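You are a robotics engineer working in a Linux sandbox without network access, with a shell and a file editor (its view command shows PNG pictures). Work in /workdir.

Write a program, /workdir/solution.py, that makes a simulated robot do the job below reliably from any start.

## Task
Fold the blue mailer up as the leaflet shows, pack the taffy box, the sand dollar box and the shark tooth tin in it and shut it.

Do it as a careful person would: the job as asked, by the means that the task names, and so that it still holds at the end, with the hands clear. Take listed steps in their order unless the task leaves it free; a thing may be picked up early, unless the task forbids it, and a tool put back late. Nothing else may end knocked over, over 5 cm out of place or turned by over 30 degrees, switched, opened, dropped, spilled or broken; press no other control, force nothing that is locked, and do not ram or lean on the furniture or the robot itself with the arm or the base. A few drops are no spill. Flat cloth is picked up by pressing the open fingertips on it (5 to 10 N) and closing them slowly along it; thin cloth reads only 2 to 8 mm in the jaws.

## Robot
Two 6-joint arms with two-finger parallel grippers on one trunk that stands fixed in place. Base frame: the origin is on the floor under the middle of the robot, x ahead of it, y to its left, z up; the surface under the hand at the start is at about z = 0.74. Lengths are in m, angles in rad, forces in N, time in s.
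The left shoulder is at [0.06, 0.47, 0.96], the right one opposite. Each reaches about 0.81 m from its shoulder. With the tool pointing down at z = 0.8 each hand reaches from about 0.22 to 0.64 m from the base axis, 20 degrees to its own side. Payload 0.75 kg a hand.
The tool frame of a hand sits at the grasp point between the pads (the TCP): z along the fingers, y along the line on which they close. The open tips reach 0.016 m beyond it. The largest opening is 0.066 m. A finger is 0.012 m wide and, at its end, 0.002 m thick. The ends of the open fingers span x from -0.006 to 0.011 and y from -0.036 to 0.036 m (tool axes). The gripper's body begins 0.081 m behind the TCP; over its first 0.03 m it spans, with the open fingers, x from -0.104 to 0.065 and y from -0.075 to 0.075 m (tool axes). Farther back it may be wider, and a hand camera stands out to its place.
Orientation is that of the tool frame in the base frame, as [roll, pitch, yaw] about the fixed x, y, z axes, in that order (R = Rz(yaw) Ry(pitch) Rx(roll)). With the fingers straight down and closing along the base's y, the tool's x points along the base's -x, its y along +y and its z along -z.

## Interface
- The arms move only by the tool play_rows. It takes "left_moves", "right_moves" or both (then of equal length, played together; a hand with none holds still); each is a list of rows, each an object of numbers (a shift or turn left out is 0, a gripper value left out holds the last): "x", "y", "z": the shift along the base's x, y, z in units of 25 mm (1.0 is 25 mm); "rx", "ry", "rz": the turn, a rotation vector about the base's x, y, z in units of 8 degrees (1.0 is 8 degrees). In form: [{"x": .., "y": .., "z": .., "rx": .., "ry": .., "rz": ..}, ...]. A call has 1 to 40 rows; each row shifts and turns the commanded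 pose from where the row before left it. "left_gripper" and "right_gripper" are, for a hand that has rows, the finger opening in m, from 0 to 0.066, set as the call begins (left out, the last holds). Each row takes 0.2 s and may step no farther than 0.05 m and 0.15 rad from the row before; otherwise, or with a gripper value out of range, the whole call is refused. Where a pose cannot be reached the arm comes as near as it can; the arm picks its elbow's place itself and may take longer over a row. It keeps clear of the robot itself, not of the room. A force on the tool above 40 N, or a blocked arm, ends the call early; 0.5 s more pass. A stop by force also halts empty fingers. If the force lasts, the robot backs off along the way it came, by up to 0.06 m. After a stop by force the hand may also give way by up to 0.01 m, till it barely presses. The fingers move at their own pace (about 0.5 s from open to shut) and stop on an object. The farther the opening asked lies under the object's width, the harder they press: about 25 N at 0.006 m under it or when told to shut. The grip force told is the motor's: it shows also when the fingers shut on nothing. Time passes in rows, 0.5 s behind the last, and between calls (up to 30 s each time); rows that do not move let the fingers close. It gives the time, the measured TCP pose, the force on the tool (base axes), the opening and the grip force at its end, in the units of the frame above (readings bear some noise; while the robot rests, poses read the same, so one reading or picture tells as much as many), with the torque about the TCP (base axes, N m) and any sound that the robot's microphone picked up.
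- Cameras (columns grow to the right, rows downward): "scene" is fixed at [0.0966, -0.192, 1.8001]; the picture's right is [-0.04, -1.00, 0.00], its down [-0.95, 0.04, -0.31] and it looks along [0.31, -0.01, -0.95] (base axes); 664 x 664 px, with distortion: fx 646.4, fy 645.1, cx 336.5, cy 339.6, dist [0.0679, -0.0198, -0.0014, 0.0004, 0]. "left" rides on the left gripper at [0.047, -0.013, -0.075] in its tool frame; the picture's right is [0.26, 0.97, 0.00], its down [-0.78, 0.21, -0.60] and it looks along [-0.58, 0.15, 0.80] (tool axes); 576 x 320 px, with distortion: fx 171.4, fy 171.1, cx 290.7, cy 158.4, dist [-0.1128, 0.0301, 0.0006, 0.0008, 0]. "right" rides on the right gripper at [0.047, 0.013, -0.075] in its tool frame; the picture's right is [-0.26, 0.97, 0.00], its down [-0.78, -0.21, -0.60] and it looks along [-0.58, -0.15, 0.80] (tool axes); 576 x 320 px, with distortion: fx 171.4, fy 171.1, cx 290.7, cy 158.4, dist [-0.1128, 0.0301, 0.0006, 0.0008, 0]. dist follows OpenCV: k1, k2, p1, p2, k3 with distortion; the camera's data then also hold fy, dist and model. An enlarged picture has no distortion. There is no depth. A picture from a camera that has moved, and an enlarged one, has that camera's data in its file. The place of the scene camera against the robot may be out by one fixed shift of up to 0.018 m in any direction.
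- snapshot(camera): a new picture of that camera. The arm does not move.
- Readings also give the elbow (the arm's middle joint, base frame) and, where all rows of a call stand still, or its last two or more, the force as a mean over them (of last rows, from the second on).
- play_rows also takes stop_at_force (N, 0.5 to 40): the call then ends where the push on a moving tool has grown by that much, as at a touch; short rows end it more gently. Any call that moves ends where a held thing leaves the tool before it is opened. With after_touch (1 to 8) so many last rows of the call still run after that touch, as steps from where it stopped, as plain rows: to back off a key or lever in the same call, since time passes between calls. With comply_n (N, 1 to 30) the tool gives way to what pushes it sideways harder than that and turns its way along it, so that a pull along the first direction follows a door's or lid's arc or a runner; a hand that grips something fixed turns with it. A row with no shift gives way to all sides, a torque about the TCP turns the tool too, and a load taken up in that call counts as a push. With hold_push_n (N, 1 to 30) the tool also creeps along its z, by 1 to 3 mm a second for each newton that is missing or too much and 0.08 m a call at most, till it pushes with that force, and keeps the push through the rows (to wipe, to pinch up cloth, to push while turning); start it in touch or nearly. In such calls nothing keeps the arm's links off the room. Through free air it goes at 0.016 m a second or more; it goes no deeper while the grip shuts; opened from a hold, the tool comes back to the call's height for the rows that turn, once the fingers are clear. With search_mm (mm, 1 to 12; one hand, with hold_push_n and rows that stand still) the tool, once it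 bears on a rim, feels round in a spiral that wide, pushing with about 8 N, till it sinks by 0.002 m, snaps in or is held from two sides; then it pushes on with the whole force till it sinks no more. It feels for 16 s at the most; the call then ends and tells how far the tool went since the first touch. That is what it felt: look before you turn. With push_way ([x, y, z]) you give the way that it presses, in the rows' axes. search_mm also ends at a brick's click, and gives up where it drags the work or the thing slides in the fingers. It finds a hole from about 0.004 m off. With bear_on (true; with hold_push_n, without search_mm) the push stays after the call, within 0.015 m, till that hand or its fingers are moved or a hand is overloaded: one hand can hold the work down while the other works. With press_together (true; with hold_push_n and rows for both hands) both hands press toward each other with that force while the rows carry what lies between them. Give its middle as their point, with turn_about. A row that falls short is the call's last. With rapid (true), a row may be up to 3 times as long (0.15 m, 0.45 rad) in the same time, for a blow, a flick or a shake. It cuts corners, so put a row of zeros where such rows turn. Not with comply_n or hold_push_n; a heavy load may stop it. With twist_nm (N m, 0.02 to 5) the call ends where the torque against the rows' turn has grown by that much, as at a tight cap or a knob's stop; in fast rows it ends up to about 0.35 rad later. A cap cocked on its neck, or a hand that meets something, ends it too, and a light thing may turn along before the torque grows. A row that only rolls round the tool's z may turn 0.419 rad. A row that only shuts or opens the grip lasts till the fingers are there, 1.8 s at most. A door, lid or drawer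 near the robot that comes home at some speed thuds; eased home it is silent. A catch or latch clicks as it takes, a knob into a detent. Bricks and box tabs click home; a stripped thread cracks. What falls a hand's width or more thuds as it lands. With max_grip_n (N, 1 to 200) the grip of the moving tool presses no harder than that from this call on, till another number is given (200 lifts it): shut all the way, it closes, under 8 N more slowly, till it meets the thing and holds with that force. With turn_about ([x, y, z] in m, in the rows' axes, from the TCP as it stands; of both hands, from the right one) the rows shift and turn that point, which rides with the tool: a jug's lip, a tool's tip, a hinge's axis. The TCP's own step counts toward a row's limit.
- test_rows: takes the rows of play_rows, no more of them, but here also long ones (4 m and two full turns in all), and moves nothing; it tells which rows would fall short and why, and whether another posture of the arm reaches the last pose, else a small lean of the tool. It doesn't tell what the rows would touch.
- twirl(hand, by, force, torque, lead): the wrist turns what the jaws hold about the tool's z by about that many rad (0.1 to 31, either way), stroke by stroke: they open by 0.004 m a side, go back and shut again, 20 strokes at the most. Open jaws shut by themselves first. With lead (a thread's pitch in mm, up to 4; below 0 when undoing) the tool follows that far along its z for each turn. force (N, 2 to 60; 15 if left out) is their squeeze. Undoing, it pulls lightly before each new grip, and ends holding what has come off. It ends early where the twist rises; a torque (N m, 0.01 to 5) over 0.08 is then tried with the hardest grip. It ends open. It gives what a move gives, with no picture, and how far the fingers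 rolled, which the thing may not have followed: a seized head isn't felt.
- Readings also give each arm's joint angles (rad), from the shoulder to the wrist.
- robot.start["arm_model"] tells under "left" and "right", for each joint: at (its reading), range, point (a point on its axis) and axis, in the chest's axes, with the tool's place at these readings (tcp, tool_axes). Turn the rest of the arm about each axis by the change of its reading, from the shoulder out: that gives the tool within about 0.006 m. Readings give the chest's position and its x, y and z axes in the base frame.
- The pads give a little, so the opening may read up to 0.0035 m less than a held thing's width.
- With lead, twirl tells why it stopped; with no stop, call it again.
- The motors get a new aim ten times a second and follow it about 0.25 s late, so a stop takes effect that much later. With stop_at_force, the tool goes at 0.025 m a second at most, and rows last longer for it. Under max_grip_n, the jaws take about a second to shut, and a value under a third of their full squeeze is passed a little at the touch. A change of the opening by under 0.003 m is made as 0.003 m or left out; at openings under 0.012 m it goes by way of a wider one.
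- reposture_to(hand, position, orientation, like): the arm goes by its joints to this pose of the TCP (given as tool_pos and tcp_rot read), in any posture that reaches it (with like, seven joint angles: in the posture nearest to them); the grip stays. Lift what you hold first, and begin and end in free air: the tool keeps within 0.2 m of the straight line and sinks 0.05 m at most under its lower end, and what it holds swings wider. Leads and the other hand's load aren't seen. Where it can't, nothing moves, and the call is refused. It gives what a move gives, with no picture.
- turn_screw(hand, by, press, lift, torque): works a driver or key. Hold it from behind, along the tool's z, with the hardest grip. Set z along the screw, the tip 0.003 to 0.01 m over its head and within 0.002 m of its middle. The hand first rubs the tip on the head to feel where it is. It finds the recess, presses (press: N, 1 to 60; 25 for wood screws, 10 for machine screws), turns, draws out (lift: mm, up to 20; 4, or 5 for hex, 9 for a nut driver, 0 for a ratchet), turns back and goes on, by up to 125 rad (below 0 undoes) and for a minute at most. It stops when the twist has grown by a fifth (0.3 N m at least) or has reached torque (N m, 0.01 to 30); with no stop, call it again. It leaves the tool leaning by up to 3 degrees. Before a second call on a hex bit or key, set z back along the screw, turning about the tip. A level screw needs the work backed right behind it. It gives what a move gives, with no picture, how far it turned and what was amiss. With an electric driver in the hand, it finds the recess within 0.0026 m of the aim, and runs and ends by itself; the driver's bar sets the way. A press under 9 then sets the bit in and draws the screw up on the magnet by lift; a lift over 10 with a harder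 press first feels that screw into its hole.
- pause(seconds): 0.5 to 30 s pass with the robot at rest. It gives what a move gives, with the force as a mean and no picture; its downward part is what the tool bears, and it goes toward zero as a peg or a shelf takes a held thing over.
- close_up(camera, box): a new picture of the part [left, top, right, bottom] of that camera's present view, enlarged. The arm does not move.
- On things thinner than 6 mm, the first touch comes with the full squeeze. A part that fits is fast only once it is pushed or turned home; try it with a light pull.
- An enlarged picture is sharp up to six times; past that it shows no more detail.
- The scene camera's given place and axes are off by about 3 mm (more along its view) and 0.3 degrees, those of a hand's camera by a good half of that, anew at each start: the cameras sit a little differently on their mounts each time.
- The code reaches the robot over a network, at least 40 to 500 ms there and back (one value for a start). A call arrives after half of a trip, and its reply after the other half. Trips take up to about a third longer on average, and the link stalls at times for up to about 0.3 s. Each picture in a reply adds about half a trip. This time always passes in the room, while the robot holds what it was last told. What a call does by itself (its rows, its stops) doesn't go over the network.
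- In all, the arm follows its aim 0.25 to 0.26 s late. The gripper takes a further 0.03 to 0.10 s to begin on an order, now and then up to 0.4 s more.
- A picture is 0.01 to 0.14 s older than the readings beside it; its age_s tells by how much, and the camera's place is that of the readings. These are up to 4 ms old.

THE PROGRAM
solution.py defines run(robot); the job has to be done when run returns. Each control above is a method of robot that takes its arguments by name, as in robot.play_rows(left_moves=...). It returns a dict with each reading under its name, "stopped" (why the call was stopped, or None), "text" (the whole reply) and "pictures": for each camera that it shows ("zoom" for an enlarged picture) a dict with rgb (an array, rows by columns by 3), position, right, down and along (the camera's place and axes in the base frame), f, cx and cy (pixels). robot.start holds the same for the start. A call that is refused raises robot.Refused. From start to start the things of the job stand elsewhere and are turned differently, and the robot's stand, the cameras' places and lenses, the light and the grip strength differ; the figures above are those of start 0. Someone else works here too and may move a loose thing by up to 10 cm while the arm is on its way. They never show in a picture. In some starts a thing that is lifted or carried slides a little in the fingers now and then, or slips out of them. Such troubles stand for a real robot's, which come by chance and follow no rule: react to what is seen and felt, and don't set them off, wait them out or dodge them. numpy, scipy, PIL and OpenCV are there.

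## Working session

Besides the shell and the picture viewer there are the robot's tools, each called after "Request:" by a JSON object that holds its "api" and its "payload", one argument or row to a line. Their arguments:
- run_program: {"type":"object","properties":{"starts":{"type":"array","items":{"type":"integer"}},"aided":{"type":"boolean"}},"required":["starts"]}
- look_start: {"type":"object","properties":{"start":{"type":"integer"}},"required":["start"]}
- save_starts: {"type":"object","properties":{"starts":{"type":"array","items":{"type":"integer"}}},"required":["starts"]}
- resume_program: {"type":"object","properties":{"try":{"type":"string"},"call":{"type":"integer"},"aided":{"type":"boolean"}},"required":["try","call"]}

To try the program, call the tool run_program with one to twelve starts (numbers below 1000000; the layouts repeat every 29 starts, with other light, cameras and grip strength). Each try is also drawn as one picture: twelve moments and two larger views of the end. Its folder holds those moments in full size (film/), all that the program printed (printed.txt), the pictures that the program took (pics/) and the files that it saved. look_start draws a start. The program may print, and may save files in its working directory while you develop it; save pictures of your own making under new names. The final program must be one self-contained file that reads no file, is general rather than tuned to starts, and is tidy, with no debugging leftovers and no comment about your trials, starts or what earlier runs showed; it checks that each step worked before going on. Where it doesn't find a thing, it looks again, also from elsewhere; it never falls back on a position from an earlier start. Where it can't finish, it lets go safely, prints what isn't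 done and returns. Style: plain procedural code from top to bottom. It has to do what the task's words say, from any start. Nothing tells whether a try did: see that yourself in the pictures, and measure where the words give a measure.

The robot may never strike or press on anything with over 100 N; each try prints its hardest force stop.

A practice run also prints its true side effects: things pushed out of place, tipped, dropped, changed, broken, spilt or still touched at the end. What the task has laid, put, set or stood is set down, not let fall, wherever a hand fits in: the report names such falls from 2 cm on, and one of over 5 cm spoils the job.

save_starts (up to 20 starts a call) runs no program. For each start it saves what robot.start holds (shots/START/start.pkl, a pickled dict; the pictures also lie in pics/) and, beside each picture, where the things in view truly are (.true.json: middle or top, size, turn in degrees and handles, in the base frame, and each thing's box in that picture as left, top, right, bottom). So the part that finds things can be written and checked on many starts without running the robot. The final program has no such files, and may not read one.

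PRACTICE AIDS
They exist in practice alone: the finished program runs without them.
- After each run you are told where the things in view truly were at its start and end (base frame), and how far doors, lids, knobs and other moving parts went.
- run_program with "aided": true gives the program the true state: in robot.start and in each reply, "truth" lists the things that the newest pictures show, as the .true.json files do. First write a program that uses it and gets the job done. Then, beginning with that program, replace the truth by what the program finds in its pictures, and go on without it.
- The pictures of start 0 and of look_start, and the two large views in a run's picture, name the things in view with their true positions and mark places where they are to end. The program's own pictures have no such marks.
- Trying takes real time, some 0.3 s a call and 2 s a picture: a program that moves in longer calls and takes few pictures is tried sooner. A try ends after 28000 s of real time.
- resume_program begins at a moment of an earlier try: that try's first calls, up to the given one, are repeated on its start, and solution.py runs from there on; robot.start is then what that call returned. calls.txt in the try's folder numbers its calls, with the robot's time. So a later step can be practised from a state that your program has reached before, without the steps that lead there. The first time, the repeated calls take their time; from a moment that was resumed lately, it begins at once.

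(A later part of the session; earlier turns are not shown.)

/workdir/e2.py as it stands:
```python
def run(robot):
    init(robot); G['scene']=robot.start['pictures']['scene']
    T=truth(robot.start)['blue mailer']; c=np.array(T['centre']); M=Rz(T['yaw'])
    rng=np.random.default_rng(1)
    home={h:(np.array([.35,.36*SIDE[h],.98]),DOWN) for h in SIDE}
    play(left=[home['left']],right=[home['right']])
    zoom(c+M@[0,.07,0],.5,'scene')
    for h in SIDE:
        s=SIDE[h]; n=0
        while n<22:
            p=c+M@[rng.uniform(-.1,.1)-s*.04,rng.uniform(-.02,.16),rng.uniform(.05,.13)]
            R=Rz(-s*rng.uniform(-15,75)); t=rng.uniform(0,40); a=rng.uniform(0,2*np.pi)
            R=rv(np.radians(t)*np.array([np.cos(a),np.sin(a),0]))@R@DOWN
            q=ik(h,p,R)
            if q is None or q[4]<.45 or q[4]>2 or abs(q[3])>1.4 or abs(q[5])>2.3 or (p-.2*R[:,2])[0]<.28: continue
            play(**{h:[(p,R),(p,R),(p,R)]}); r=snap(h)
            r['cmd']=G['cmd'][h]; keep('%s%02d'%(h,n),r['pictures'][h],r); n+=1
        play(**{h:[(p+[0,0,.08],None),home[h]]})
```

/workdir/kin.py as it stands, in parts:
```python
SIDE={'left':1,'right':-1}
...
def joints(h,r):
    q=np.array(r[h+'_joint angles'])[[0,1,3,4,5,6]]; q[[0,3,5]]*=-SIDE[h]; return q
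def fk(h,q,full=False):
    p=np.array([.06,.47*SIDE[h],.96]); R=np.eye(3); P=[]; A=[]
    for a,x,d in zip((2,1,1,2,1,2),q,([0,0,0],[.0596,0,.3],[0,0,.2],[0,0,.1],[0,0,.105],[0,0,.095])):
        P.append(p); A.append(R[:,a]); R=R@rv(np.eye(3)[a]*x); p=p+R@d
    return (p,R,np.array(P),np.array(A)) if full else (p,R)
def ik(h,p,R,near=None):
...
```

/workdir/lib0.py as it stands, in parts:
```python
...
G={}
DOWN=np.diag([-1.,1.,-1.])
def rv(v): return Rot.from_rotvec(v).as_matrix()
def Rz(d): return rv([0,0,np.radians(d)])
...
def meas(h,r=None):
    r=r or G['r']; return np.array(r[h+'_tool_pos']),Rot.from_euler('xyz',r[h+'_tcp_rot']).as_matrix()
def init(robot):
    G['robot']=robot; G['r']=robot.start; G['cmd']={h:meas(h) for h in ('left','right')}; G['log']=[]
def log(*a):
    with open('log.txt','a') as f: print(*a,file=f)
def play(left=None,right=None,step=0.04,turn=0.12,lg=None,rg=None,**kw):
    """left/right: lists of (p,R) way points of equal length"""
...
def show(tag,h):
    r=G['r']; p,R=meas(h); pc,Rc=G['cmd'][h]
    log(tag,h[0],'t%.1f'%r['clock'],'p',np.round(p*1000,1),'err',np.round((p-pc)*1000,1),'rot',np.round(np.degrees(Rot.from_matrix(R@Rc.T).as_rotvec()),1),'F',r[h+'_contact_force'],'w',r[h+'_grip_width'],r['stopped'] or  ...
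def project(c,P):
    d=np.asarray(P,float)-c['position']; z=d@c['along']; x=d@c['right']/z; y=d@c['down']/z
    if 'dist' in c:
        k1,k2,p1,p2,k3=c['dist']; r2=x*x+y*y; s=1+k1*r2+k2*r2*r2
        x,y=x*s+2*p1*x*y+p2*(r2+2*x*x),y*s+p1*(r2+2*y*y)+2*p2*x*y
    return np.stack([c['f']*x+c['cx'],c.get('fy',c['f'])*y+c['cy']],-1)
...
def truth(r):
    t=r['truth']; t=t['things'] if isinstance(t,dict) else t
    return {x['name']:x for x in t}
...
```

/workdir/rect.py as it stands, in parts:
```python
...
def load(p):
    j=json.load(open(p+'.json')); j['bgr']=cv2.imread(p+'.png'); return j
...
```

```bash
cd /workdir; cat > fit0.py <<'E'
from scipy.optimize import least_squares
from scipy.ndimage import map_coordinates
HALF=np.array([(12,-109.5),(85,-109.5),(87,-107.3),(107,-105.8),(131.8,-91.2),(131.8,-58.8),(128,-54.7),(118,-54.7),(135,-53),(147.2,-53),(147.2,-49.3),(208.8,-45.5),(208.8,-10),(208.8,10),(208.8,45.5),(147.2,49.3),(147.2,53),(135,53),(131.8,58.8),(131.8,91.2),(107,105.8),(92,107),(92.5,116.5),(101.5,123),(109,131),(119.5,145),(125.6,154.5),(125.6,185),(77.8,202.5),(72.3,211),(72.3,239),(70.5,246.5),(65.7,254),(58,258.8),(50,260.3),(0,260.3)])/1000
SKIP={1,5,6,7,9,12,15,17,21,28}
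def outline(step=.004):
    P=[];T=[]
    for i in range(len(HALF)-1):
        if i in SKIP: continue
        a,b=HALF[i],HALF[i+1]; L=np.linalg.norm(b-a); n=max(1,int(L/step))
        for t in (np.arange(n)+.5)/n:
            p=a+(b-a)*t; d=(b-a)/L; o=np.array([d[1],-d[0]])
            P+=[[p[0],p[1],.003],[-p[0],p[1],.003]]; T+=[[o[0],o[1],0],[-o[0],o[1],0]]
    return np.array(P),np.array(T)
OP,ON=outline()
def blueness(rgb):
    f=rgb.astype(np.float32); return f[...,2]-f[...,0], (f[...,2]-f[...,0])/(f[...,2]+f[...,0]+30)
def moved(c,x):
    Q=rv(x[3:6]); d=dict(c); d['position']=c['position']+x[:3]
    for k in ('right','down','along'): d[k]=Q@c[k]
    return d
def edges(c,sig,rel,P,N,rng):
    q=project(c,P); z=(P-c['position'])@c['along']; T=np.cross(N,[0,0,1.])
    t=project(c,P+T*1e-3)-q; n=np.stack([t[:,1],-t[:,0]],1); n/=np.linalg.norm(n,axis=1,keepdims=True)+1e-12
    n*=np.sign(((project(c,P+N*1e-3)-q)*n).sum(1))[:,None]
    H,W=sig.shape; d=P-c['position']
    ok=(z>.02)&(np.linalg.norm(d,axis=1)<z*2.9)&(q[:,0]>4)&(q[:,0]<W-5)&(q[:,1]>4)&(q[:,1]<H-5)
    s=np.arange(-rng-3,rng+3.01,.5); X=q[:,None]+s[None,:,None]*n[:,None]
    A=map_coordinates(sig,[X[...,1],X[...,0]],order=1,mode='nearest'); B=map_coordinates(rel,[X[...,1],X[...,0]],order=1,mode='nearest')
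    g=A[:,4:-8]-A[:,8:-4]; g=np.where((B[:,:-12]>.15)&(B[:,12:]<-.08),g,0)
    k=g.argmax(1); i=np.arange(len(P)); ok&=(g[i,k]>15)&(k>0)&(k<g.shape[1]-1)
    k=np.clip(k,1,g.shape[1]-2); a,b,cc=g[i,k-1],g[i,k],g[i,k+1]
    off=s[6:-6][k]+np.clip(.5*(a-cc)/(a-2*b+cc-1e-6),-.5,.5)*.5
    return ok,q+off[:,None]*n,n
def fit_cam(c,rgb,P,N):
    sig,rel=blueness(rgb); x=np.zeros(6)
    for rng in (25,18,12,7,4,3,3):
        ok,Q,n=edges(moved(c,x),sig,rel,P,N,rng)
        if ok.sum()<30: return None
        f=lambda x:np.r_[((project(moved(c,x),P[ok])-Q[ok])*n[ok]).sum(1),x[:3]*30,x[3:]*5]
        s=least_squares(f,x,loss='cauchy',f_scale=rng/8); x=s.x
    r=f(x)[:-6]; return x,ok.sum(),np.median(abs(r)),Q[ok]
E
cat > a1.py <<'E'
for f in ('lib0','kin','fit0'): exec(open(f'/workdir/{f}.py').read())
import sys,glob
def true_pose(T):
    A=[];B=[]
    for n,uv in (('',(0,0)),(' right inner wall',(181.3,0)),(' left inner wall',(-181.3,0)),(' right wall top',(149.8,0)),(' left wall top',(-149.8,0)),(' right outer wall',(117.4,0)),(' left outer wall',(-117.4,0)),(' left front ear',(-107.3,-79.1)),(' right front ear',(107.3,-79.1)),(' left back ear',(-107.3,79.1)),(' right back ear',(107.3,79.1))):
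        if 'blue mailer'+n in T: A.append(np.array(uv)/1000); B.append(T['blue mailer'+n]['centre'][:2])
    A=np.array(A)@[1,1j];B=np.array(B)@[1,1j]; a=np.angle(((B-B.mean())*np.conj(A-A.mean())).sum()); c=B.mean()-A.mean()*np.exp(1j*a)
    return np.array([c.real,c.imag,.74]),Rz(np.degrees(a))
for D in sys.argv[1:]:
    c,r=pickle.load(open(D+'/scene.pkl','rb')); c0,M=true_pose(truth(r)); out=[]
    for f in sorted(glob.glob(D+'/[lr]*[0-9].pkl')):
        c,r=pickle.load(open(f,'rb')); rgb=cv2.imread(f[:-3]+'png')[:,:,::-1]; h=f.split('/')[-1][:-6]
        s=fit_cam(c,rgb,OP@M.T+c0,ON@M.T)
        if s is None: continue
        x=s[0]; p,R=meas(h,r); pt=c['position']+x[:3]+rv(x[3:])@(p-c['position'])
        if s[1]>80 and s[2]<.5: out.append((h,joints(h,r),p,R,pt,rv(x[3:])@R,r['cmd'],s[1]))
        if D==sys.argv[1] and int(f[-6:-4])<11: print(h,s[1],round(s[2],2),'dTCP',np.round((pt-p)*1000,1),'rot',np.degrees(x[3:]).round(1),'tool',np.degrees(R.T@x[3:]).round(1))
    pickle.dump(out,open(D+'/fits.pkl','wb')); print(len(out))
E
python3 a1.py runs/005_start9 runs/005_start16
```

```text
Traceback (most recent call last):
  File "/workdir/a1.py", line 15, in <module>
    x=s[0]; p,R=meas(h,r); pt=c['position']+x[:3]+rv(x[3:])@(p-c['position'])
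                ~~~~^^^^^
  File "<string>", line 11, in meas
KeyError: 'left_tool_pos'
```

```bash
cd /workdir; python3 - <<'E'
s=open('a1.py').read()
s=s.replace("p,R=meas(h,r);","p,R=tool_of(h,c);").replace("joints(h,r)","ik(h,p,R)")
s=s.replace("for D in sys","""def tool_of(h,c):
    s=SIDE[h]; C=np.array([[.2560*s,.9667,0],[-.7762,.2055*s,-.5960],[-.5761,.1528*s,.8030]]).T
    R=Rot.from_matrix(np.array([c['right'],c['down'],c['along']]).T@C.T).as_matrix(); return c['position']-R@[.047,-.0127*s,-.0758],R
for D in sys""")
open('a1.py','w').write(s)
E
python3 a1.py runs/005_start9 runs/005_start16; python3 -c "
import pickle; c,r=pickle.load(open('runs/005_start9/left00.pkl','rb')); print(r.keys(), r['text'])"
```

```text
left 103 0.17 dTCP [1.1 0.4 3.3] rot [-2.8  1.2  0.8] tool [ 1.9 -2.4 -0.7]
left 126 0.14 dTCP [6.2 3.8 2.1] rot [-1.5  1.   2.4] tool [ 1.2 -0.  -2.7]
left 121 0.17 dTCP [ 1.2 -0.7  1.9] rot [-2.3  1.1  1.4] tool [ 2.6 -0.1 -1.3]
left 133 0.1 dTCP [-1.5 -0.4 -1.9] rot [-1.6  2.   1.7] tool [ 2.   2.2 -1. ]
left 150 0.19 dTCP [-2.6  1.7 -3.4] rot [-1.4  2.4  1.3] tool [ 2.9  0.5 -0.6]
left 56 0.13 dTCP [-2.3  2.6 -2.9] rot [-0.9  1.7  2.3] tool [-0.1  2.2 -1.9]
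left 134 0.24 dTCP [-1.4  2.7 -2.7] rot [-1.2  1.6  1.5] tool [ 1.4  1.  -1.7]
left 123 0.1 dTCP [-0.8 -0.3  0.3] rot [-2.2  1.2  1.5] tool [ 2.2 -0.9 -1.7]
left 191 0.17 dTCP [ 7.  -0.3  6.4] rot [-1.5  0.3  3.1] tool [-0.4 -2.3 -2.5]
left 175 0.12 dTCP [ 3.  -3.6  3.5] rot [-2.5  1.2  2.1] tool [ 2.9 -1.8 -0.6]
left 157 0.11 dTCP [ 0.6 -1.4  2.7] rot [-2.3  1.3  1.6] tool [ 1.8 -1.9 -1.6]
right 133 0.12 dTCP [-1.5 -4.9  3.6] rot [-0.6  2.4  0.3] tool [-1.1  1.8 -1.3]
right 144 0.12 dTCP [ 0.4 -6.3  3.4] rot [0.1 1.  1.4] tool [-1.  1. -1.]
right 175 0.13 dTCP [ 1.6 -4.1  4.9] rot [1.6 0.3 1.3] tool [-1.6 -0.7 -1. ]
right 168 0.15 dTCP [ 0.9 -5.9  4.4] rot [0.7 1.  1.4] tool [-1.4  0.6 -0.9]
right 140 0.13 dTCP [ 0.6 -6.3  4.1] rot [0.5 1.4 1.8] tool [-1.8  0.3 -1.4]
right 96 0.2 dTCP [ 2.1 -2.6  6.5] rot [1.1 2.1 1.1] tool [-1.7  0.2 -2. ]
right 120 0.2 dTCP [ 0.2 -2.3  5.9] rot [0.8 1.2 1.1] tool [-0.5  1.5 -0.9]
right 125 0.15 dTCP [-0.7 -3.   4.2] rot [0.2 1.6 1.1] tool [ 0.1  1.6 -1.1]
right 69 0.09 dTCP [-0.5 -2.9  4.1] rot [0.4 2.5 0.7] tool [-0.1  2.3 -1.3]
right 155 0.11 dTCP [-0.3 -3.3  3.3] rot [-0.5  2.4  0.7] tool [-1.8  0.9 -1.6]
right 127 0.15 dTCP [ 1.9 -6.1  4.5] rot [0.7 0.5 1.2] tool [-0.7  1.2 -0.7]
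41
41
dict_keys(['stopped', 'text', 'taken', 'truth', 'cmd']) taken
```

```bash
cd /workdir; cat > a2.py <<'E'
for f in ('lib0','kin','fit0'): exec(open(f'/workdir/{f}.py').read())
def jac(h,q):
    p,R,P,A=fk(h,q,True); return np.vstack([np.cross(A,p-P).T,A.T])
def grav(h,q):
    p,R,P,A=fk(h,q,True)
    ms=[(1,.8,P[1]+.68*(P[2]-P[1])),(2,.8,P[2]+.5*(P[3]-P[2])),(3,.3,P[3]+.5*(P[4]-P[3])),(4,.45,P[4]+.5*(P[5]-P[4])),(5,.7,p+R@[-.02,0,-.1])]
    return np.array([sum(A[j]@np.cross(c-P[j],[0,0,-9.8*m]) for k,m,c in ms if k>=j) for j in range(6)])
for D in ('runs/005_start9','runs/005_start16'):
  F=pickle.load(open(D+'/fits.pkl','rb'))
  for h in SIDE:
    S=[f for f in F if f[0]==h]
    E=np.array([np.r_[f[4]-f[2],Rot.from_matrix(f[5]@f[3].T).as_rotvec()] for f in S])
    W=np.array([1000]*3+[200]*3)
    def des(f,mode):
        J=jac(h,f[1]); g=grav(h,f[1]); R=f[3]; cols=[J]
        if 'g' in mode: cols.append((J*g)[:,1:])
        if 't' in mode: cols.append(np.block([[R,0*R],[0*R,R]]))
        if 'b' in mode: 
            d=f[2]-[.06,.47*SIDE[h],.96]; cols.append(np.block([[np.eye(3),np.cross(np.eye(3),d).T],[0*R,np.eye(3)]]))
        if 's' in mode: cols.append((J*np.sign(g))[:,[3,4,5]])
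        if 'f' in mode: cols.append(J*np.sign(ik(h,*f[6])-f[1]))
        return np.hstack(cols)*W[:,None]
    for mode in ('','t','tg','tgb','tgbs','tgbf'):
        A=np.vstack([des(f,mode) for f in S]); b=(E*W).ravel(); n=A.shape[1]
        x=np.linalg.solve(A.T@A+np.eye(n)*900,A.T@b); r=(b-A@x).reshape(-1,6)
        print(D[-3:],h,mode.ljust(5),'rms mm',r[:,:3].std(0).round(2),'deg',np.degrees(r[:,3:].std(0)/200).round(2), np.degrees(x).round(1) if mode in('tgb','t') else '')
E
python3 a2.py
```

```text
rt9 left       rms mm [0.83 1.11 0.96] deg [0.14 0.12 0.14] 
rt9 left t     rms mm [0.57 0.85 0.8 ] deg [0.19 0.12 0.14] [ 1.  -0.1  0.4 -3.  -0.4  0.3 -0.   0.  -0.1 -0.2 -0.3  0.3]
rt9 left tg    rms mm [0.42 0.78 0.8 ] deg [0.18 0.12 0.13] 
rt9 left tgb   rms mm [0.28 0.65 0.37] deg [0.15 0.11 0.11] [ 0.5  0.4 -0.4 -3.2 -0.5  0.3 -0.   0.1 -0.2 -0.2 -0.2 -0.1 -0.  -0.1  0.  -0.   0.3 -0.1  0.1  0.   0.2 -0.5  0.5]
rt9 left tgbs  rms mm [0.29 0.65 0.38] deg [0.14 0.11 0.11] 
rt9 left tgbf  rms mm [0.31 0.63 0.35] deg [0.15 0.11 0.11] 
rt9 right       rms mm [0.85 1.79 0.82] deg [0.2  0.15 0.13] 
rt9 right t     rms mm [0.5  0.81 0.4 ] deg [0.19 0.15 0.1 ] [-0.7  0.2 -0.4  1.3  1.2 -1.1  0.1 -0.  -0.3 -0.3 -0.  -1.1]
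rt9 right tg    rms mm [0.4  0.81 0.42] deg [0.2  0.15 0.1 ] 
rt9 right tgb   rms mm [0.35 0.56 0.38] deg [0.16 0.14 0.1 ] [-0.2 -0.5  0.1  1.2  1.1 -1.   0.  -0.   0.  -0.1 -0.3  0.1  0.  -0.3 -0.1 -0.2 -1.   0.2 -0.1 -0.1  0.3  0.1 -0.2]
rt9 right tgbs  rms mm [0.33 0.56 0.38] deg [0.15 0.14 0.1 ] 
rt9 right tgbf  rms mm [0.31 0.53 0.36] deg [0.15 0.13 0.1 ] 
t16 left       rms mm [1.04 1.53 0.72] deg [0.33 0.21 0.25] 
t16 left t     rms mm [0.59 1.09 0.7 ] deg [0.26 0.11 0.21] [ 1.   0.7 -1.3 -1.8  3.  -0.5 -0.1  0.1 -0.2  0.5  0.3 -0.5]
t16 left tg    rms mm [0.53 1.08 0.63] deg [0.29 0.08 0.14] 
t16 left tgb   rms mm [0.65 0.78 0.41] deg [0.17 0.06 0.14] [ 0.3  0.  -1.  -1.7  3.  -0.7 -0.   0.1 -0.2 -0.3  0.7  0.   0.  -0.2  0.3 -0.  -0.7  0.4  0.  -0.   0.1  0.4  0.3]
t16 left tgbs  rms mm [0.63 0.79 0.41] deg [0.16 0.07 0.14] 
t16 left tgbf  rms mm [0.65 0.77 0.4 ] deg [0.17 0.06 0.14] 
t16 right       rms mm [0.97 1.68 0.59] deg [0.17 0.13 0.16] 
t16 right t     rms mm [0.68 1.48 0.69] deg [0.19 0.13 0.14] [-1.1  1.  -1.3  1.7  2.3 -2.5 -0.1  0.1 -0.1 -0.1  0.1 -2.5]
t16 right tg    rms mm [0.54 1.42 0.69] deg [0.19 0.11 0.1 ] 
t16 right tgb   rms mm [0.29 0.53 0.3 ] deg [0.15 0.11 0.08] [-0.3 -0.3  0.5  1.9  2.1 -2.3  0.  -0.  -0.1 -0.2 -0.4  0.   0.1 -0.1 -0.1 -0.1 -2.3  0.5  0.  -0.2  0.1 -0.3 -0.3]
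t16 right tgbs  rms mm [0.29 0.53 0.3 ] deg [0.15 0.11 0.08] 
t16 right tgbf  rms mm [0.28 0.51 0.28] deg [0.15 0.1  0.08] 
```

```bash
cd /workdir; cat > a3.py <<'E'
for f in ('lib0','kin','fit0'): exec(open(f'/workdir/{f}.py').read())
import glob
def tool_of(h,c):
    s=SIDE[h]; C=np.array([[.2560*s,.9667,0],[-.7762,.2055*s,-.5960],[-.5761,.1528*s,.8030]]).T
    R=Rot.from_matrix(np.array([c['right'],c['down'],c['along']]).T@C.T).as_matrix(); return c['position']-R@[.047,-.0127*s,-.0758],R
for D in ('runs/005_start9','runs/005_start16'):
  for h in SIDE:
    E=[];S=[];prev=None
    for f in sorted(glob.glob(D+f'/{h}*[0-9].pkl')):
        c,r=pickle.load(open(f,'rb')); q=ik(h,*tool_of(h,c)); qc=ik(h,*r['cmd'])
        if prev is not None:
            p=.9*r['cmd'][0]+.1*prev[0]; R=rv(.1*Rot.from_matrix(prev[1]@r['cmd'][1].T).as_rotvec())@r['cmd'][1]
            E.append(q-qc); S.append(qc-ik(h,p,R))
        prev=r['cmd']
    E=np.degrees(E);S=np.array(S)
    print(D[-3:],h)
    for j in range(6):
        a=E[S[:,j]>.002,j]; b=E[S[:,j]<-.002,j]
        print('  j',j,'up %.2f+-%.2f  down %.2f+-%.2f'%(a.mean(),a.std(),b.mean(),b.std()))
E
python3 a3.py
```

```text
rt9 left
  j 0 up 0.34+-0.26  down 0.23+-0.23
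  j 1 up -1.02+-0.84  down 0.58+-0.29
  j 2 up 0.99+-0.85  down 2.14+-1.03
  j 3 up -0.65+-0.53  down -0.46+-0.43
  j 4 up -0.71+-0.77  down -0.12+-0.85
  j 5 up 0.59+-0.35  down 0.27+-0.36
rt9 right
  j 0 up -0.12+-0.24  down -0.11+-0.19
  j 1 up -0.21+-0.62  down 1.29+-0.21
  j 2 up 0.10+-0.42  down 0.84+-0.97
  j 3 up 0.27+-0.69  down 0.49+-0.69
  j 4 up -0.18+-0.56  down -0.26+-0.41
  j 5 up -0.45+-0.60  down -0.01+-0.61
t16 left
  j 0 up 0.43+-0.16  down 0.36+-0.19
  j 1 up -1.09+-1.22  down 0.75+-0.62
  j 2 up 0.43+-0.95  down 2.18+-1.60
  j 3 up -1.00+-0.46  down -0.56+-0.49
  j 4 up -0.66+-0.91  down 0.28+-1.08
  j 5 up 0.63+-0.34  down 0.69+-0.34
t16 right
  j 0 up -0.15+-0.28  down -0.07+-0.20
  j 1 up -1.06+-0.66  down 0.70+-0.16
  j 2 up 1.29+-0.34  down 2.85+-0.73
  j 3 up 0.65+-0.77  down 0.25+-0.61
  j 4 up -1.30+-0.64  down -0.77+-0.44
  j 5 up -0.40+-0.73  down -0.28+-0.43
```

```bash
cd /workdir; cat > a3.py <<'E'
for f in ('lib0','kin','fit0'): exec(open(f'/workdir/{f}.py').read())
import glob
def tool_of(h,c):
    s=SIDE[h]; C=np.array([[.2560*s,.9667,0],[-.7762,.2055*s,-.5960],[-.5761,.1528*s,.8030]]).T
    R=Rot.from_matrix(np.array([c['right'],c['down'],c['along']]).T@C.T).as_matrix(); return c['position']-R@[.047,-.0127*s,-.0758],R
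for D in ('runs/005_start9',):
  for h in ['left']:
    E=[];S=[];prev=None
    for f in sorted(glob.glob(D+f'/{h}*[0-9].pkl')):
        c,r=pickle.load(open(f,'rb')); p,R=tool_of(h,c); q=ik(h,p,R); qc=ik(h,*r['cmd'])
        if prev is not None:
            print(((p-r['cmd'][0])*1000).round(1),np.degrees(Rot.from_matrix(R@r['cmd'][1].T).as_rotvec()).round(1),'dq',np.degrees(q-qc).round(1),'mv',np.degrees(qc-ik(h,*prev)).round(0),np.degrees(qc[[1,2,4]]).round(0))
        prev=r['cmd']
E
python3 a3.py
```

```text
[ -4.3   5.1 -13.2] [1.1 0.9 0.1] dq [-0.   0.7  1.1 -0.1 -0.4  0.1] mv [-10. -28.  53. -12. -47. -78.] [39. 81. 36.]
[-5.7  4.1  1. ] [-0.6  0.8  0.3] dq [ 0.3 -1.6  3.  -1.  -1.1  0.4] mv [  9.  13. -26.  19.  38.  32.] [52. 55. 73.]
[-4.1  3.7 -9.8] [ 0.5  0.9 -0.5] dq [ 0.   0.3  1.5 -0.3 -1.   0.4] mv [-13. -11.  16.  19.   9. -33.] [40. 71. 82.]
[-1.7  4.6  1.6] [-0.2  1.1 -0. ] dq [ 0.4 -1.   1.4 -0.9 -0.3  0.8] mv [-10.   6.  -8.   7.   2.  34.] [46. 63. 84.]
[-3.7  4.5 -8.3] [ 0.7  0.9 -0.6] dq [ 0.1  0.3  1.2 -0.  -0.8  0.4] mv [ 12. -11.  24.   9. -25. -64.] [35. 87. 59.]
[-3.7  5.7 -7.7] [ 0.9  1.  -0.4] dq [ 0.2  0.   1.3 -0.5 -0.3  0.8] mv [-9. -1. -7. -9. -3. 37.] [35. 80. 56.]
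[-1.2  4.4  1.6] [-0.1  0.9 -0.1] dq [ 0.6 -0.5  0.5 -0.8  0.5  0.9] mv [ 18.   7. -13. -14.  11.  51.] [42. 67. 67.]
[-3.8  1.8 -4.5] [ 0.2  1.8 -0.4] dq [ 0.3  0.8 -0.1 -0.2  1.5 -0. ] mv [  5. -21.  43. -56. -23.  48.] [ 21. 110.  44.]
[-3.7  3.8  4.3] [-0.1  0.8  0.6] dq [ 0.3 -1.1  1.5 -0.6  0.1  0. ] mv [ -5.  21. -36.  23.  42. -45.] [42. 75. 86.]
[-5.5  3.1 -8.9] [ 0.6  2.6 -0. ] dq [ 0.3  1.1 -0.2 -1.2  1.6  0.6] mv [  1.  -4.  -3.  20. -20.  18.] [38. 72. 67.]
[-2.5  4.8 -0. ] [ 0.4 -0.1  0.3] dq [-0.  -1.3  2.4  0.3 -1.  -0.1] mv [-14.  10. -19.  -9.  15. -85.] [49. 53. 82.]
[ -5.3   5.7 -12.9] [1.1 0.5 0.1] dq [-0.2  0.4  1.9  0.3 -1.1 -0.2] mv [  2.  -6.  17.   4. -19. -10.] [43. 71. 63.]
[-3.9  4.3  2.5] [-0.3  0.9  0.5] dq [ 0.5 -0.9  1.4 -0.8  0.3  0.3] mv [ 22.  -3.  10. -19.  -2.  97.] [40. 80. 61.]
[-3.   4.3  0.9] [ 0.1 -0.1 -0.5] dq [-0.1 -1.8  3.4  0.2 -1.6  0.2] mv [ -31.   18.  -36.   40.   12. -107.] [57. 45. 74.]
[ -4.5   4.7 -11.3] [0.5 1.1 0.1] dq [ 0.2  0.7  1.3 -1.  -0.5  0.9] mv [ 13. -20.  41. -41. -26.  66.] [37. 85. 47.]
[-3.5  3.7 -4.7] [ 0.2  0.8 -0.2] dq [ 0.3  0.2  0.8 -0.9 -0.1  1.1] mv [  4. -12.  19.  25. -10. -21.] [ 26. 105.  38.]
[1.8 2.  5.3] [-0.8  0.2  0.5] dq [ 0.5 -2.5  3.9 -0.7 -2.   0.1] mv [ -6.  46. -86.   6.  60.   5.] [72. 19. 98.]
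[ -3.3   7.8 -17.5] [1.  2.1 0.2] dq [ 0.6  0.4  2.5 -1.2 -0.9  0.4] mv [ -6.  -8.  12.   5. -16.  26.] [64. 31. 82.]
[-0.5  5.6 -7.1] [0.3 2.1 0.5] dq [ 0.9  0.9 -0.3 -1.3  0.8  1.2] mv [  7. -20.  41.   9.  -8.   3.] [44. 72. 74.]
[-0.8  4.8  0.6] [-0.1  0.4  0.3] dq [ 0.5 -1.2  2.4 -0.2 -0.8  0.5] mv [ 20.  17. -38. -37.  18. -18.] [61. 34. 92.]
[ -4.7   5.9 -13.2] [0.7 2.1 0. ] dq [ 0.4  0.7  1.2 -1.2 -0.1  0.7] mv [-23.  -4.  12.  24. -15.  26.] [57. 46. 78.]
```

```bash
cd /workdir; cat > e3.py <<'E'
def run(robot):
    init(robot); rng=np.random.default_rng(2); out=[]
    for h in SIDE:
        p=np.array([.40,.25*SIDE[h],.92])
        G['r']=robot.reposture_to(hand=h,position=list(p),orientation=[np.pi,0,np.pi]); G['cmd'][h]=(p,DOWN); show('rep',h)
    for y in (.30,.13):
        q0={h:ik(h,np.array([.40,y*SIDE[h],.86]),DOWN) for h in SIDE}; q=dict(q0)
        play(**{h:[fk(h,q[h])] for h in SIDE})
        for i in range(25):
            d=rng.choice([-1,1],6)*rng.uniform(.01,.05,6)
            n={h:q0[h]+d*np.array([SIDE[h],1,1,1,1,1]) for h in SIDE}
            r=play(**{h:[fk(h,q[h]+(n[h]-q[h])*t) for t in (.33,.67,1)] for h in SIDE})
            for h in SIDE: out.append((h,q[h],n[h],joints(h,r),meas(h),r[h+'_contact_force'],r[h+'_wrist_torque']))
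            q=n
    pickle.dump(out,open('fr.pkl','wb'))
E
cat lib0.py kin.py e3.py > solution.py
```

```text
(no output)
```

Request:
{"api": "run_program", "payload": {
  "starts": [9,16,4]
}}

```text
start 9: the program ran to its end; ended at 81 s after 54 calls; force stops 0; side effects: none; picture: runs/006_start9/film.png
truly, at the start (base frame, m): blue mailer middle [0.362, 0.032, 0.741], turned -91.0 degrees; taffy box middle [0.652, 0.281, 0.748], turned 78.0 degrees; blue mailer inside top [0.366, 0.032, 0.743], turned -91.0 degrees; sand dollar box middle [0.52, -0.211, 0.748], turned -166.0 degrees; shark tooth tin middle [0.434, -0.257, 0.748], turned 108.0 degrees; blue mailer right inner wall middle [0.359, -0.15, 0.741], turned to -0.0 degrees (shut 90.0, open 0.0); blue mailer right wall top middle [0.36, -0.118, 0.741], turned to -0.0 degrees (shut 90.0, open 0.0); blue mailer right outer wall middle [0.36, -0.086, 0.741], turned to -0.0 degrees (shut 90.0, open 0.0); blue mailer right front ear middle [0.281, -0.075, 0.741], turned to -0.0 degrees (shut 90.0, open 0.0); blue mailer right back ear middle [0.439, -0.077, 0.741], turned to 0.0 degrees (shut 90.0, open 0.0); blue mailer left front ear middle [0.284, 0.14, 0.741], turned to -0.0 degrees (shut 90.0, open 0.0); blue mailer front wall middle [0.281, 0.033, 0.741], turned to 0.0 degrees (shut 90.0, open 0.0); blue mailer left outer wall middle [0.363, 0.149, 0.741], turned to -0.0 degrees (shut 90.0, open 0.0); blue mailer left wall top middle [0.364, 0.182, 0.741], turned to -0.0 degrees (shut 90.0, open 0.0); blue mailer right lid wing middle [0.52, -0.068, 0.741], turned to 0.0 degrees (shut 90.0, open 0.0); blue mailer left inner wall middle [0.364, 0.213, 0.741], turned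 to -0.0 degrees (shut 90.0, open 0.0)
truly, at the end (base frame, m): blue mailer middle [0.362, 0.032, 0.741], turned -91.0 degrees; taffy box middle [0.652, 0.281, 0.748], turned 78.0 degrees; blue mailer inside top [0.366, 0.032, 0.743], turned -91.0 degrees; sand dollar box middle [0.52, -0.211, 0.748], turned -166.0 degrees; shark tooth tin middle [0.434, -0.257, 0.748], turned 108.0 degrees; blue mailer left outer wall middle [0.363, 0.149, 0.741], turned to -0.0 degrees (shut 90.0, open 0.0); blue mailer left back ear middle [0.442, 0.138, 0.741], turned to 0.0 degrees (shut 90.0, open 0.0); blue mailer right inner wall middle [0.359, -0.15, 0.741], turned to -0.0 degrees (shut 90.0, open 0.0); blue mailer left wall top middle [0.364, 0.182, 0.741], turned to -0.0 degrees (shut 90.0, open 0.0); blue mailer right wall top middle [0.36, -0.118, 0.741], turned to -0.0 degrees (shut 90.0, open 0.0); blue mailer right back ear middle [0.439, -0.077, 0.741], turned to 0.0 degrees (shut 90.0, open 0.0); blue mailer right outer wall middle [0.36, -0.086, 0.741], turned to -0.0 degrees (shut 90.0, open 0.0); blue mailer left inner wall middle [0.364, 0.213, 0.741], turned to -0.0 degrees (shut 90.0, open 0.0); blue mailer back wall middle [0.442, 0.031, 0.741], turned to -0.0 degrees (shut 90.0, open 0.0); blue mailer left front ear middle [0.284, 0.14, 0.741], turned to -0.0 degrees (shut 90.0, open 0.0); blue mailer left lid wing middle [0.523, 0.128, 0.741], turned to 0.0 degrees (shut 90.0, open 0.0)
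truly, parts that move: blue mailer right inner wall turns from 90 (shut) to 0 (open) degrees: -0 at the start, -0 to -0 on the way, -0 at the end; blue mailer right wall top turns from 90 (shut) to 0 (open) degrees: -0 at the start, -0 to -0 on the way, -0 at the end; blue mailer right outer wall turns from 90 (shut) to 0 (open) degrees: -0 at the start, -0 to -0 on the way, -0 at the end; blue mailer right front ear turns from 90 (shut) to 0 (open) degrees: -0 at the start, -0 to -0 on the way, -0 at the end; blue mailer right back ear turns from 90 (shut) to 0 (open) degrees: 0 at the start, 0 to 0 on the way, 0 at the end; blue mailer left front ear turns from 90 (shut) to 0 (open) degrees: -0 at the start, -0 to -0 on the way, -0 at the end; blue mailer front wall turns from 90 (shut) to 0 (open) degrees: 0 at the start, 0 to 0 on the way, 0 at the end; blue mailer left outer wall turns from 90 (shut) to 0 (open) degrees: -0 at the start, -0 to -0 on the way, -0 at the end

start 16: the program ran to its end; ended at 79 s after 54 calls; force stops 0; side effects: none; picture: runs/006_start16/film.png
truly, at the start (base frame, m): blue mailer middle [0.371, -0.011, 0.741], turned -85.0 degrees; taffy box middle [0.487, 0.23, 0.748], turned 107.0 degrees; blue mailer inside top [0.375, -0.011, 0.743], turned -85.0 degrees; sand dollar box middle [0.391, -0.309, 0.748], turned -140.0 degrees; shark tooth tin middle [0.523, -0.211, 0.748], turned 101.0 degrees; blue mailer left front ear middle [0.284, 0.089, 0.741], turned to -0.0 degrees (shut 90.0, open 0.0); blue mailer front wall middle [0.292, -0.018, 0.741], turned to 0.0 degrees (shut 90.0, open 0.0); blue mailer left outer wall middle [0.362, 0.106, 0.741], turned to -0.0 degrees (shut 90.0, open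 0.0); blue mailer right inner wall middle [0.387, -0.192, 0.741], turned to -0.0 degrees (shut 90.0, open 0.0); blue mailer left wall top middle [0.359, 0.138, 0.741], turned to -0.0 degrees (shut 90.0, open 0.0); blue mailer right wall top middle [0.384, -0.16, 0.741], turned to -0.0 degrees (shut 90.0, open 0.0); blue mailer left inner wall middle [0.356, 0.17, 0.741], turned to -0.0 degrees (shut 90.0, open 0.0); blue mailer right outer wall middle [0.381, -0.128, 0.741], turned to -0.0 degrees (shut 90.0, open 0.0); blue mailer right front ear middle [0.302, -0.125, 0.741], turned to -0.0 degrees (shut 90.0, open 0.0); blue mailer left back ear middle [0.441, 0.103, 0.741], turned to 0.0 degrees (shut 90.0, open 0.0); blue mailer back wall middle [0.452, -0.004, 0.741], turned to -0.0 degrees (shut 90.0, open 0.0)
truly, at the end (base frame, m): blue mailer middle [0.371, -0.011, 0.741], turned -85.0 degrees; taffy box middle [0.487, 0.23, 0.748], turned 107.0 degrees; blue mailer inside top [0.375, -0.011, 0.743], turned -85.0 degrees; sand dollar box middle [0.391, -0.309, 0.748], turned -140.0 degrees; shark tooth tin middle [0.523, -0.211, 0.748], turned 101.0 degrees; blue mailer right wall top middle [0.384, -0.16, 0.741], turned to -0.0 degrees (shut 90.0, open 0.0); blue mailer right outer wall middle [0.381, -0.128, 0.741], turned to -0.0 degrees (shut 90.0, open 0.0); blue mailer right inner wall middle [0.387, -0.192, 0.741], turned to -0.0 degrees (shut 90.0, open 0.0); blue mailer left wall top middle [0.359, 0.138, 0.741], turned to -0.0 degrees (shut 90.0, open 0.0); blue mailer left inner wall middle [0.356, 0.17, 0.741], turned to -0.0 degrees (shut 90.0, open 0.0); blue mailer left outer wall middle [0.362, 0.106, 0.741], turned to -0.0 degrees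 (shut 90.0, open 0.0); blue mailer left back ear middle [0.441, 0.103, 0.741], turned to 0.0 degrees (shut 90.0, open 0.0); blue mailer right back ear middle [0.459, -0.112, 0.741], turned to 0.0 degrees (shut 90.0, open 0.0); blue mailer right front ear middle [0.302, -0.125, 0.741], turned to -0.0 degrees (shut 90.0, open 0.0); blue mailer left front ear middle [0.284, 0.089, 0.741], turned to -0.0 degrees (shut 90.0, open 0.0); blue mailer left lid wing middle [0.522, 0.1, 0.741], turned to 0.0 degrees (shut 90.0, open 0.0)
truly, parts that move: blue mailer left front ear turns from 90 (shut) to 0 (open) degrees: -0 at the start, -0 to -0 on the way, -0 at the end; blue mailer front wall turns from 90 (shut) to 0 (open) degrees: 0 at the start, 0 to 0 on the way, 0 at the end; blue mailer left outer wall turns from 90 (shut) to 0 (open) degrees: -0 at the start, -0 to -0 on the way, -0 at the end; blue mailer right inner wall turns from 90 (shut) to 0 (open) degrees: -0 at the start, -0 to -0 on the way, -0 at the end; blue mailer left wall top turns from 90 (shut) to 0 (open) degrees: -0 at the start, -0 to -0 on the way, -0 at the end; blue mailer right wall top turns from 90 (shut) to 0 (open) degrees: -0 at the start, -0 to -0 on the way, -0 at the end; blue mailer left inner wall turns from 90 (shut) to 0 (open) degrees: -0 at the start, -0 to -0 on the way, -0 at the end; blue mailer right outer wall turns from 90 (shut) to 0 (open) degrees: -0 at the start, -0 to -0 on the way, -0 at the end

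start 4: the program ran to its end; ended at 76 s after 54 calls; force stops 0; side effects: none; picture: runs/006_start4/film.png
truly, at the start (base frame, m): blue mailer middle [0.362, 0.066, 0.741], turned -70.0 degrees; taffy box middle [0.662, 0.361, 0.748], turned -150.0 degrees; blue mailer inside top [0.365, 0.067, 0.743], turned -70.0 degrees; sand dollar box middle [0.605, -0.093, 0.748], turned 157.0 degrees; shark tooth tin middle [0.564, -0.316, 0.748], turned 138.0 degrees; blue mailer left back ear middle [0.399, 0.194, 0.741], turned to 0.0 degrees (shut 90.0, open 0.0); blue mailer left outer wall middle [0.321, 0.176, 0.741], turned to -0.0 degrees (shut 90.0, open 0.0); blue mailer right front ear middle [0.324, -0.062, 0.741], turned to -0.0 degrees (shut 90.0, open 0.0); blue mailer left wall top middle [0.31, 0.207, 0.741], turned to -0.0 degrees (shut 90.0, open 0.0); blue mailer left inner wall middle [0.299, 0.236, 0.741], turned to -0.0 degrees (shut 90.0, open 0.0); blue mailer right inner wall middle [0.424, -0.104, 0.741], turned to -0.0 degrees (shut 90.0, open 0.0); blue mailer right wall top middle [0.413, -0.075, 0.741], turned to -0.0 degrees (shut 90.0, open 0.0); blue mailer left lid wing middle [0.478, 0.213, 0.741], turned to 0.0 degrees (shut 90.0, open 0.0); blue mailer right outer wall middle [0.402, -0.044, 0.741], turned to -0.0 degrees (shut 90.0, open 0.0); blue mailer back wall middle [0.437, 0.094, 0.741], turned to -0.0 degrees (shut 90.0, open 0.0); blue mailer left front ear middle [0.251, 0.14, 0.741], turned to -0.0 degrees (shut 90.0, open 0.0)
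truly, at the end (base frame, m): blue mailer middle [0.362, 0.066, 0.741], turned -70.0 degrees; taffy box middle [0.662, 0.361, 0.748], turned -150.0 degrees; blue mailer inside top [0.365, 0.067, 0.743], turned -70.0 degrees; sand dollar box middle [0.605, -0.093, 0.748], turned 157.0 degrees; shark tooth tin middle [0.564, -0.316, 0.748], turned 138.0 degrees; blue mailer right inner wall middle [0.424, -0.104, 0.741], turned to -0.0 degrees (shut 90.0, open 0.0); blue mailer back wall middle [0.437, 0.094, 0.741], turned to -0.0 degrees (shut 90.0, open 0.0); blue mailer left back ear middle [0.399, 0.194, 0.741], turned to 0.0 degrees (shut 90.0, open 0.0); blue mailer right wall top middle [0.413, -0.075, 0.741], turned to -0.0 degrees (shut 90.0, open 0.0); blue mailer left outer wall middle [0.321, 0.176, 0.741], turned to -0.0 degrees (shut 90.0, open 0.0); blue mailer right outer wall middle [0.402, -0.044, 0.741], turned to -0.0 degrees (shut 90.0, open 0.0); blue mailer left lid wing middle [0.478, 0.213, 0.741], turned to 0.0 degrees (shut 90.0, open 0.0); blue mailer lid middle [0.511, 0.121, 0.741], turned to -0.0 degrees (shut 90.0, open 0.0); blue mailer left wall top middle [0.31, 0.207, 0.741], turned to -0.0 degrees (shut 90.0, open 0.0); blue mailer right front ear middle [0.324, -0.062, 0.741], turned to -0.0 degrees (shut 90.0, open 0.0); blue mailer left inner wall middle [0.299, 0.236, 0.741], turned to -0.0 degrees (shut 90.0, open 0.0)
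truly, parts that move: blue mailer left back ear turns from 90 (shut) to 0 (open) degrees: 0 at the start, 0 to 0 on the way, 0 at the end; blue mailer left outer wall turns from 90 (shut) to 0 (open) degrees: -0 at the start, -0 to -0 on the way, -0 at the end; blue mailer right front ear turns from 90 (shut) to 0 (open) degrees: -0 at the start, -0 to -0 on the way, -0 at the end; blue mailer left wall top turns from 90 (shut) to 0 (open) degrees: -0 at the start, -0 to -0 on the way, -0 at the end; blue mailer left inner wall turns from 90 (shut) to 0 (open) degrees: -0 at the start, -0 to -0 on the way, -0 at the end; blue mailer right inner wall turns from 90 (shut) to 0 (open) degrees: -0 at the start, -0 to -0 on the way, -0 at the end; blue mailer right wall top turns from 90 (shut) to 0 (open) degrees: -0 at the start, -0 to -0 on the way, -0 at the end; blue mailer left lid wing turns from 90 (shut) to 0 (open) degrees: 0 at the start, 0 to 0 on the way, 0 at the end
```

```bash
cd /workdir; cat > a3.py <<'E'
for f in ('lib0','kin','fit0'): exec(open(f'/workdir/{f}.py').read())
import glob
for D in sorted(glob.glob('runs/006*')):
  O=pickle.load(open(D+'/fr.pkl','rb')); print(open(D+'/log.txt').read())
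  for h in SIDE:
   for part in (0,1):
    S=[o for o in O if o[0]==h][part*25:part*25+25]; E=np.degrees([o[3]-o[2] for o in S]); M=np.degrees([o[2]-o[1] for o in S])
    print(h[0],part,' | '.join('%5.2f %5.2f (%.2f)'%(E[M[:,j]>1.5,j].mean(),E[M[:,j]<-1.5,j].mean(),(E[M[:,j]>1.5,j].std()+E[M[:,j]<-1.5,j].std())/2) for j in range(6)))
E
python3 a3.py
```

```text
rep l t1.8 p [398.2 250.3 908.5] err [ -1.8   0.3 -11.5] rot [ 1.1  1.4 -0. ] F [10.2, -7.4, -1.1] w 0.0659 
rep r t3.3 p [ 398.6 -249.8  919.1] err [-1.4  0.2 -0.9] rot [-0.2  0.2  0. ] F [1.2, 0.5, 4.7] w 0.0659 

l 0 -0.20  0.11 (0.11) |  0.19  1.65 (0.11) | -0.05  0.79 (0.10) | -0.10  0.20 (0.10) | -0.20  0.24 (0.20) | -0.09  0.15 (0.15)
l 1 -0.10  0.15 (0.08) |  0.25  2.01 (0.11) | -0.06  0.99 (0.17) | -0.26  0.14 (0.16) | -0.33  0.33 (0.19) | -0.06  0.18 (0.16)
r 0 -0.10  0.21 (0.10) |  0.21  1.64 (0.12) | -0.13  0.79 (0.15) | -0.15  0.10 (0.13) | -0.21  0.33 (0.24) | -0.16  0.14 (0.15)
r 1 -0.12  0.10 (0.08) |  0.34  2.08 (0.05) | -0.05  0.72 (0.15) | -0.23  0.16 (0.14) | -0.32  0.34 (0.17) | -0.24  0.09 (0.20)
rep l t1.3 p [399.2 249.3 919. ] err [-0.8 -0.7 -1. ] rot [ 0.3  0.4 -0.1] F [1.3, -0.8, 4.4] w 0.066 
rep r t2.8 p [ 399.2 -250.2  918.9] err [-0.8 -0.2 -1.1] rot [-0.2  0.3 -0.2] F [1.8, 0.8, 5.2] w 0.066 

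l 0 -0.13  0.09 (0.15) |  0.23  1.52 (0.13) | -0.06  0.95 (0.20) | -0.22  0.28 (0.10) | -0.23  0.09 (0.19) | -0.30  0.28 (0.22)
l 1 -0.12  0.16 (0.18) |  0.31  1.91 (0.14) |  0.05  1.12 (0.32) | -0.29  0.24 (0.12) | -0.34  0.06 (0.25) | -0.12  0.29 (0.14)
r 0 -0.17  0.11 (0.11) |  0.13  1.66 (0.17) | -0.10  0.74 (0.13) | -0.24  0.27 (0.14) | -0.19  0.19 (0.06) | -0.25  0.17 (0.21)
r 1  0.04  0.20 (0.14) |  0.10  2.04 (0.16) | -0.03  0.91 (0.22) | -0.10  0.19 (0.10) | -0.22  0.12 (0.18) | -0.18  0.13 (0.20)
rep l t1.4 p [399.5 250.4 918.9] err [-0.5  0.4 -1.1] rot [0.2 0.2 0.2] F [1.8, -1.1, 3.9] w 0.0659 
rep r t2.8 p [ 399.4 -250.4  918.9] err [-0.6 -0.4 -1.1] rot [ 0.   0.2 -0. ] F [1.5, 0.7, 3.4] w 0.0659 

l 0 -0.10  0.17 (0.09) |  0.25  1.66 (0.14) | -0.20  0.80 (0.16) | -0.19  0.25 (0.18) | -0.24  0.34 (0.17) | -0.18  0.10 (0.20)
l 1 -0.02  0.06 (0.07) |  0.24  2.05 (0.12) |  0.08  0.82 (0.20) | -0.26  0.11 (0.07) | -0.27  0.20 (0.15) | -0.18  0.19 (0.17)
r 0 -0.10  0.10 (0.05) |  0.28  1.71 (0.10) | -0.34  0.63 (0.20) | -0.19  0.21 (0.10) | -0.21  0.44 (0.23) | -0.22  0.12 (0.16)
r 1 -0.03  0.07 (0.07) |  0.32  2.04 (0.08) | -0.08  0.84 (0.14) | -0.17  0.16 (0.11) | -0.29  0.30 (0.10) | -0.14  0.26 (0.18)
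```

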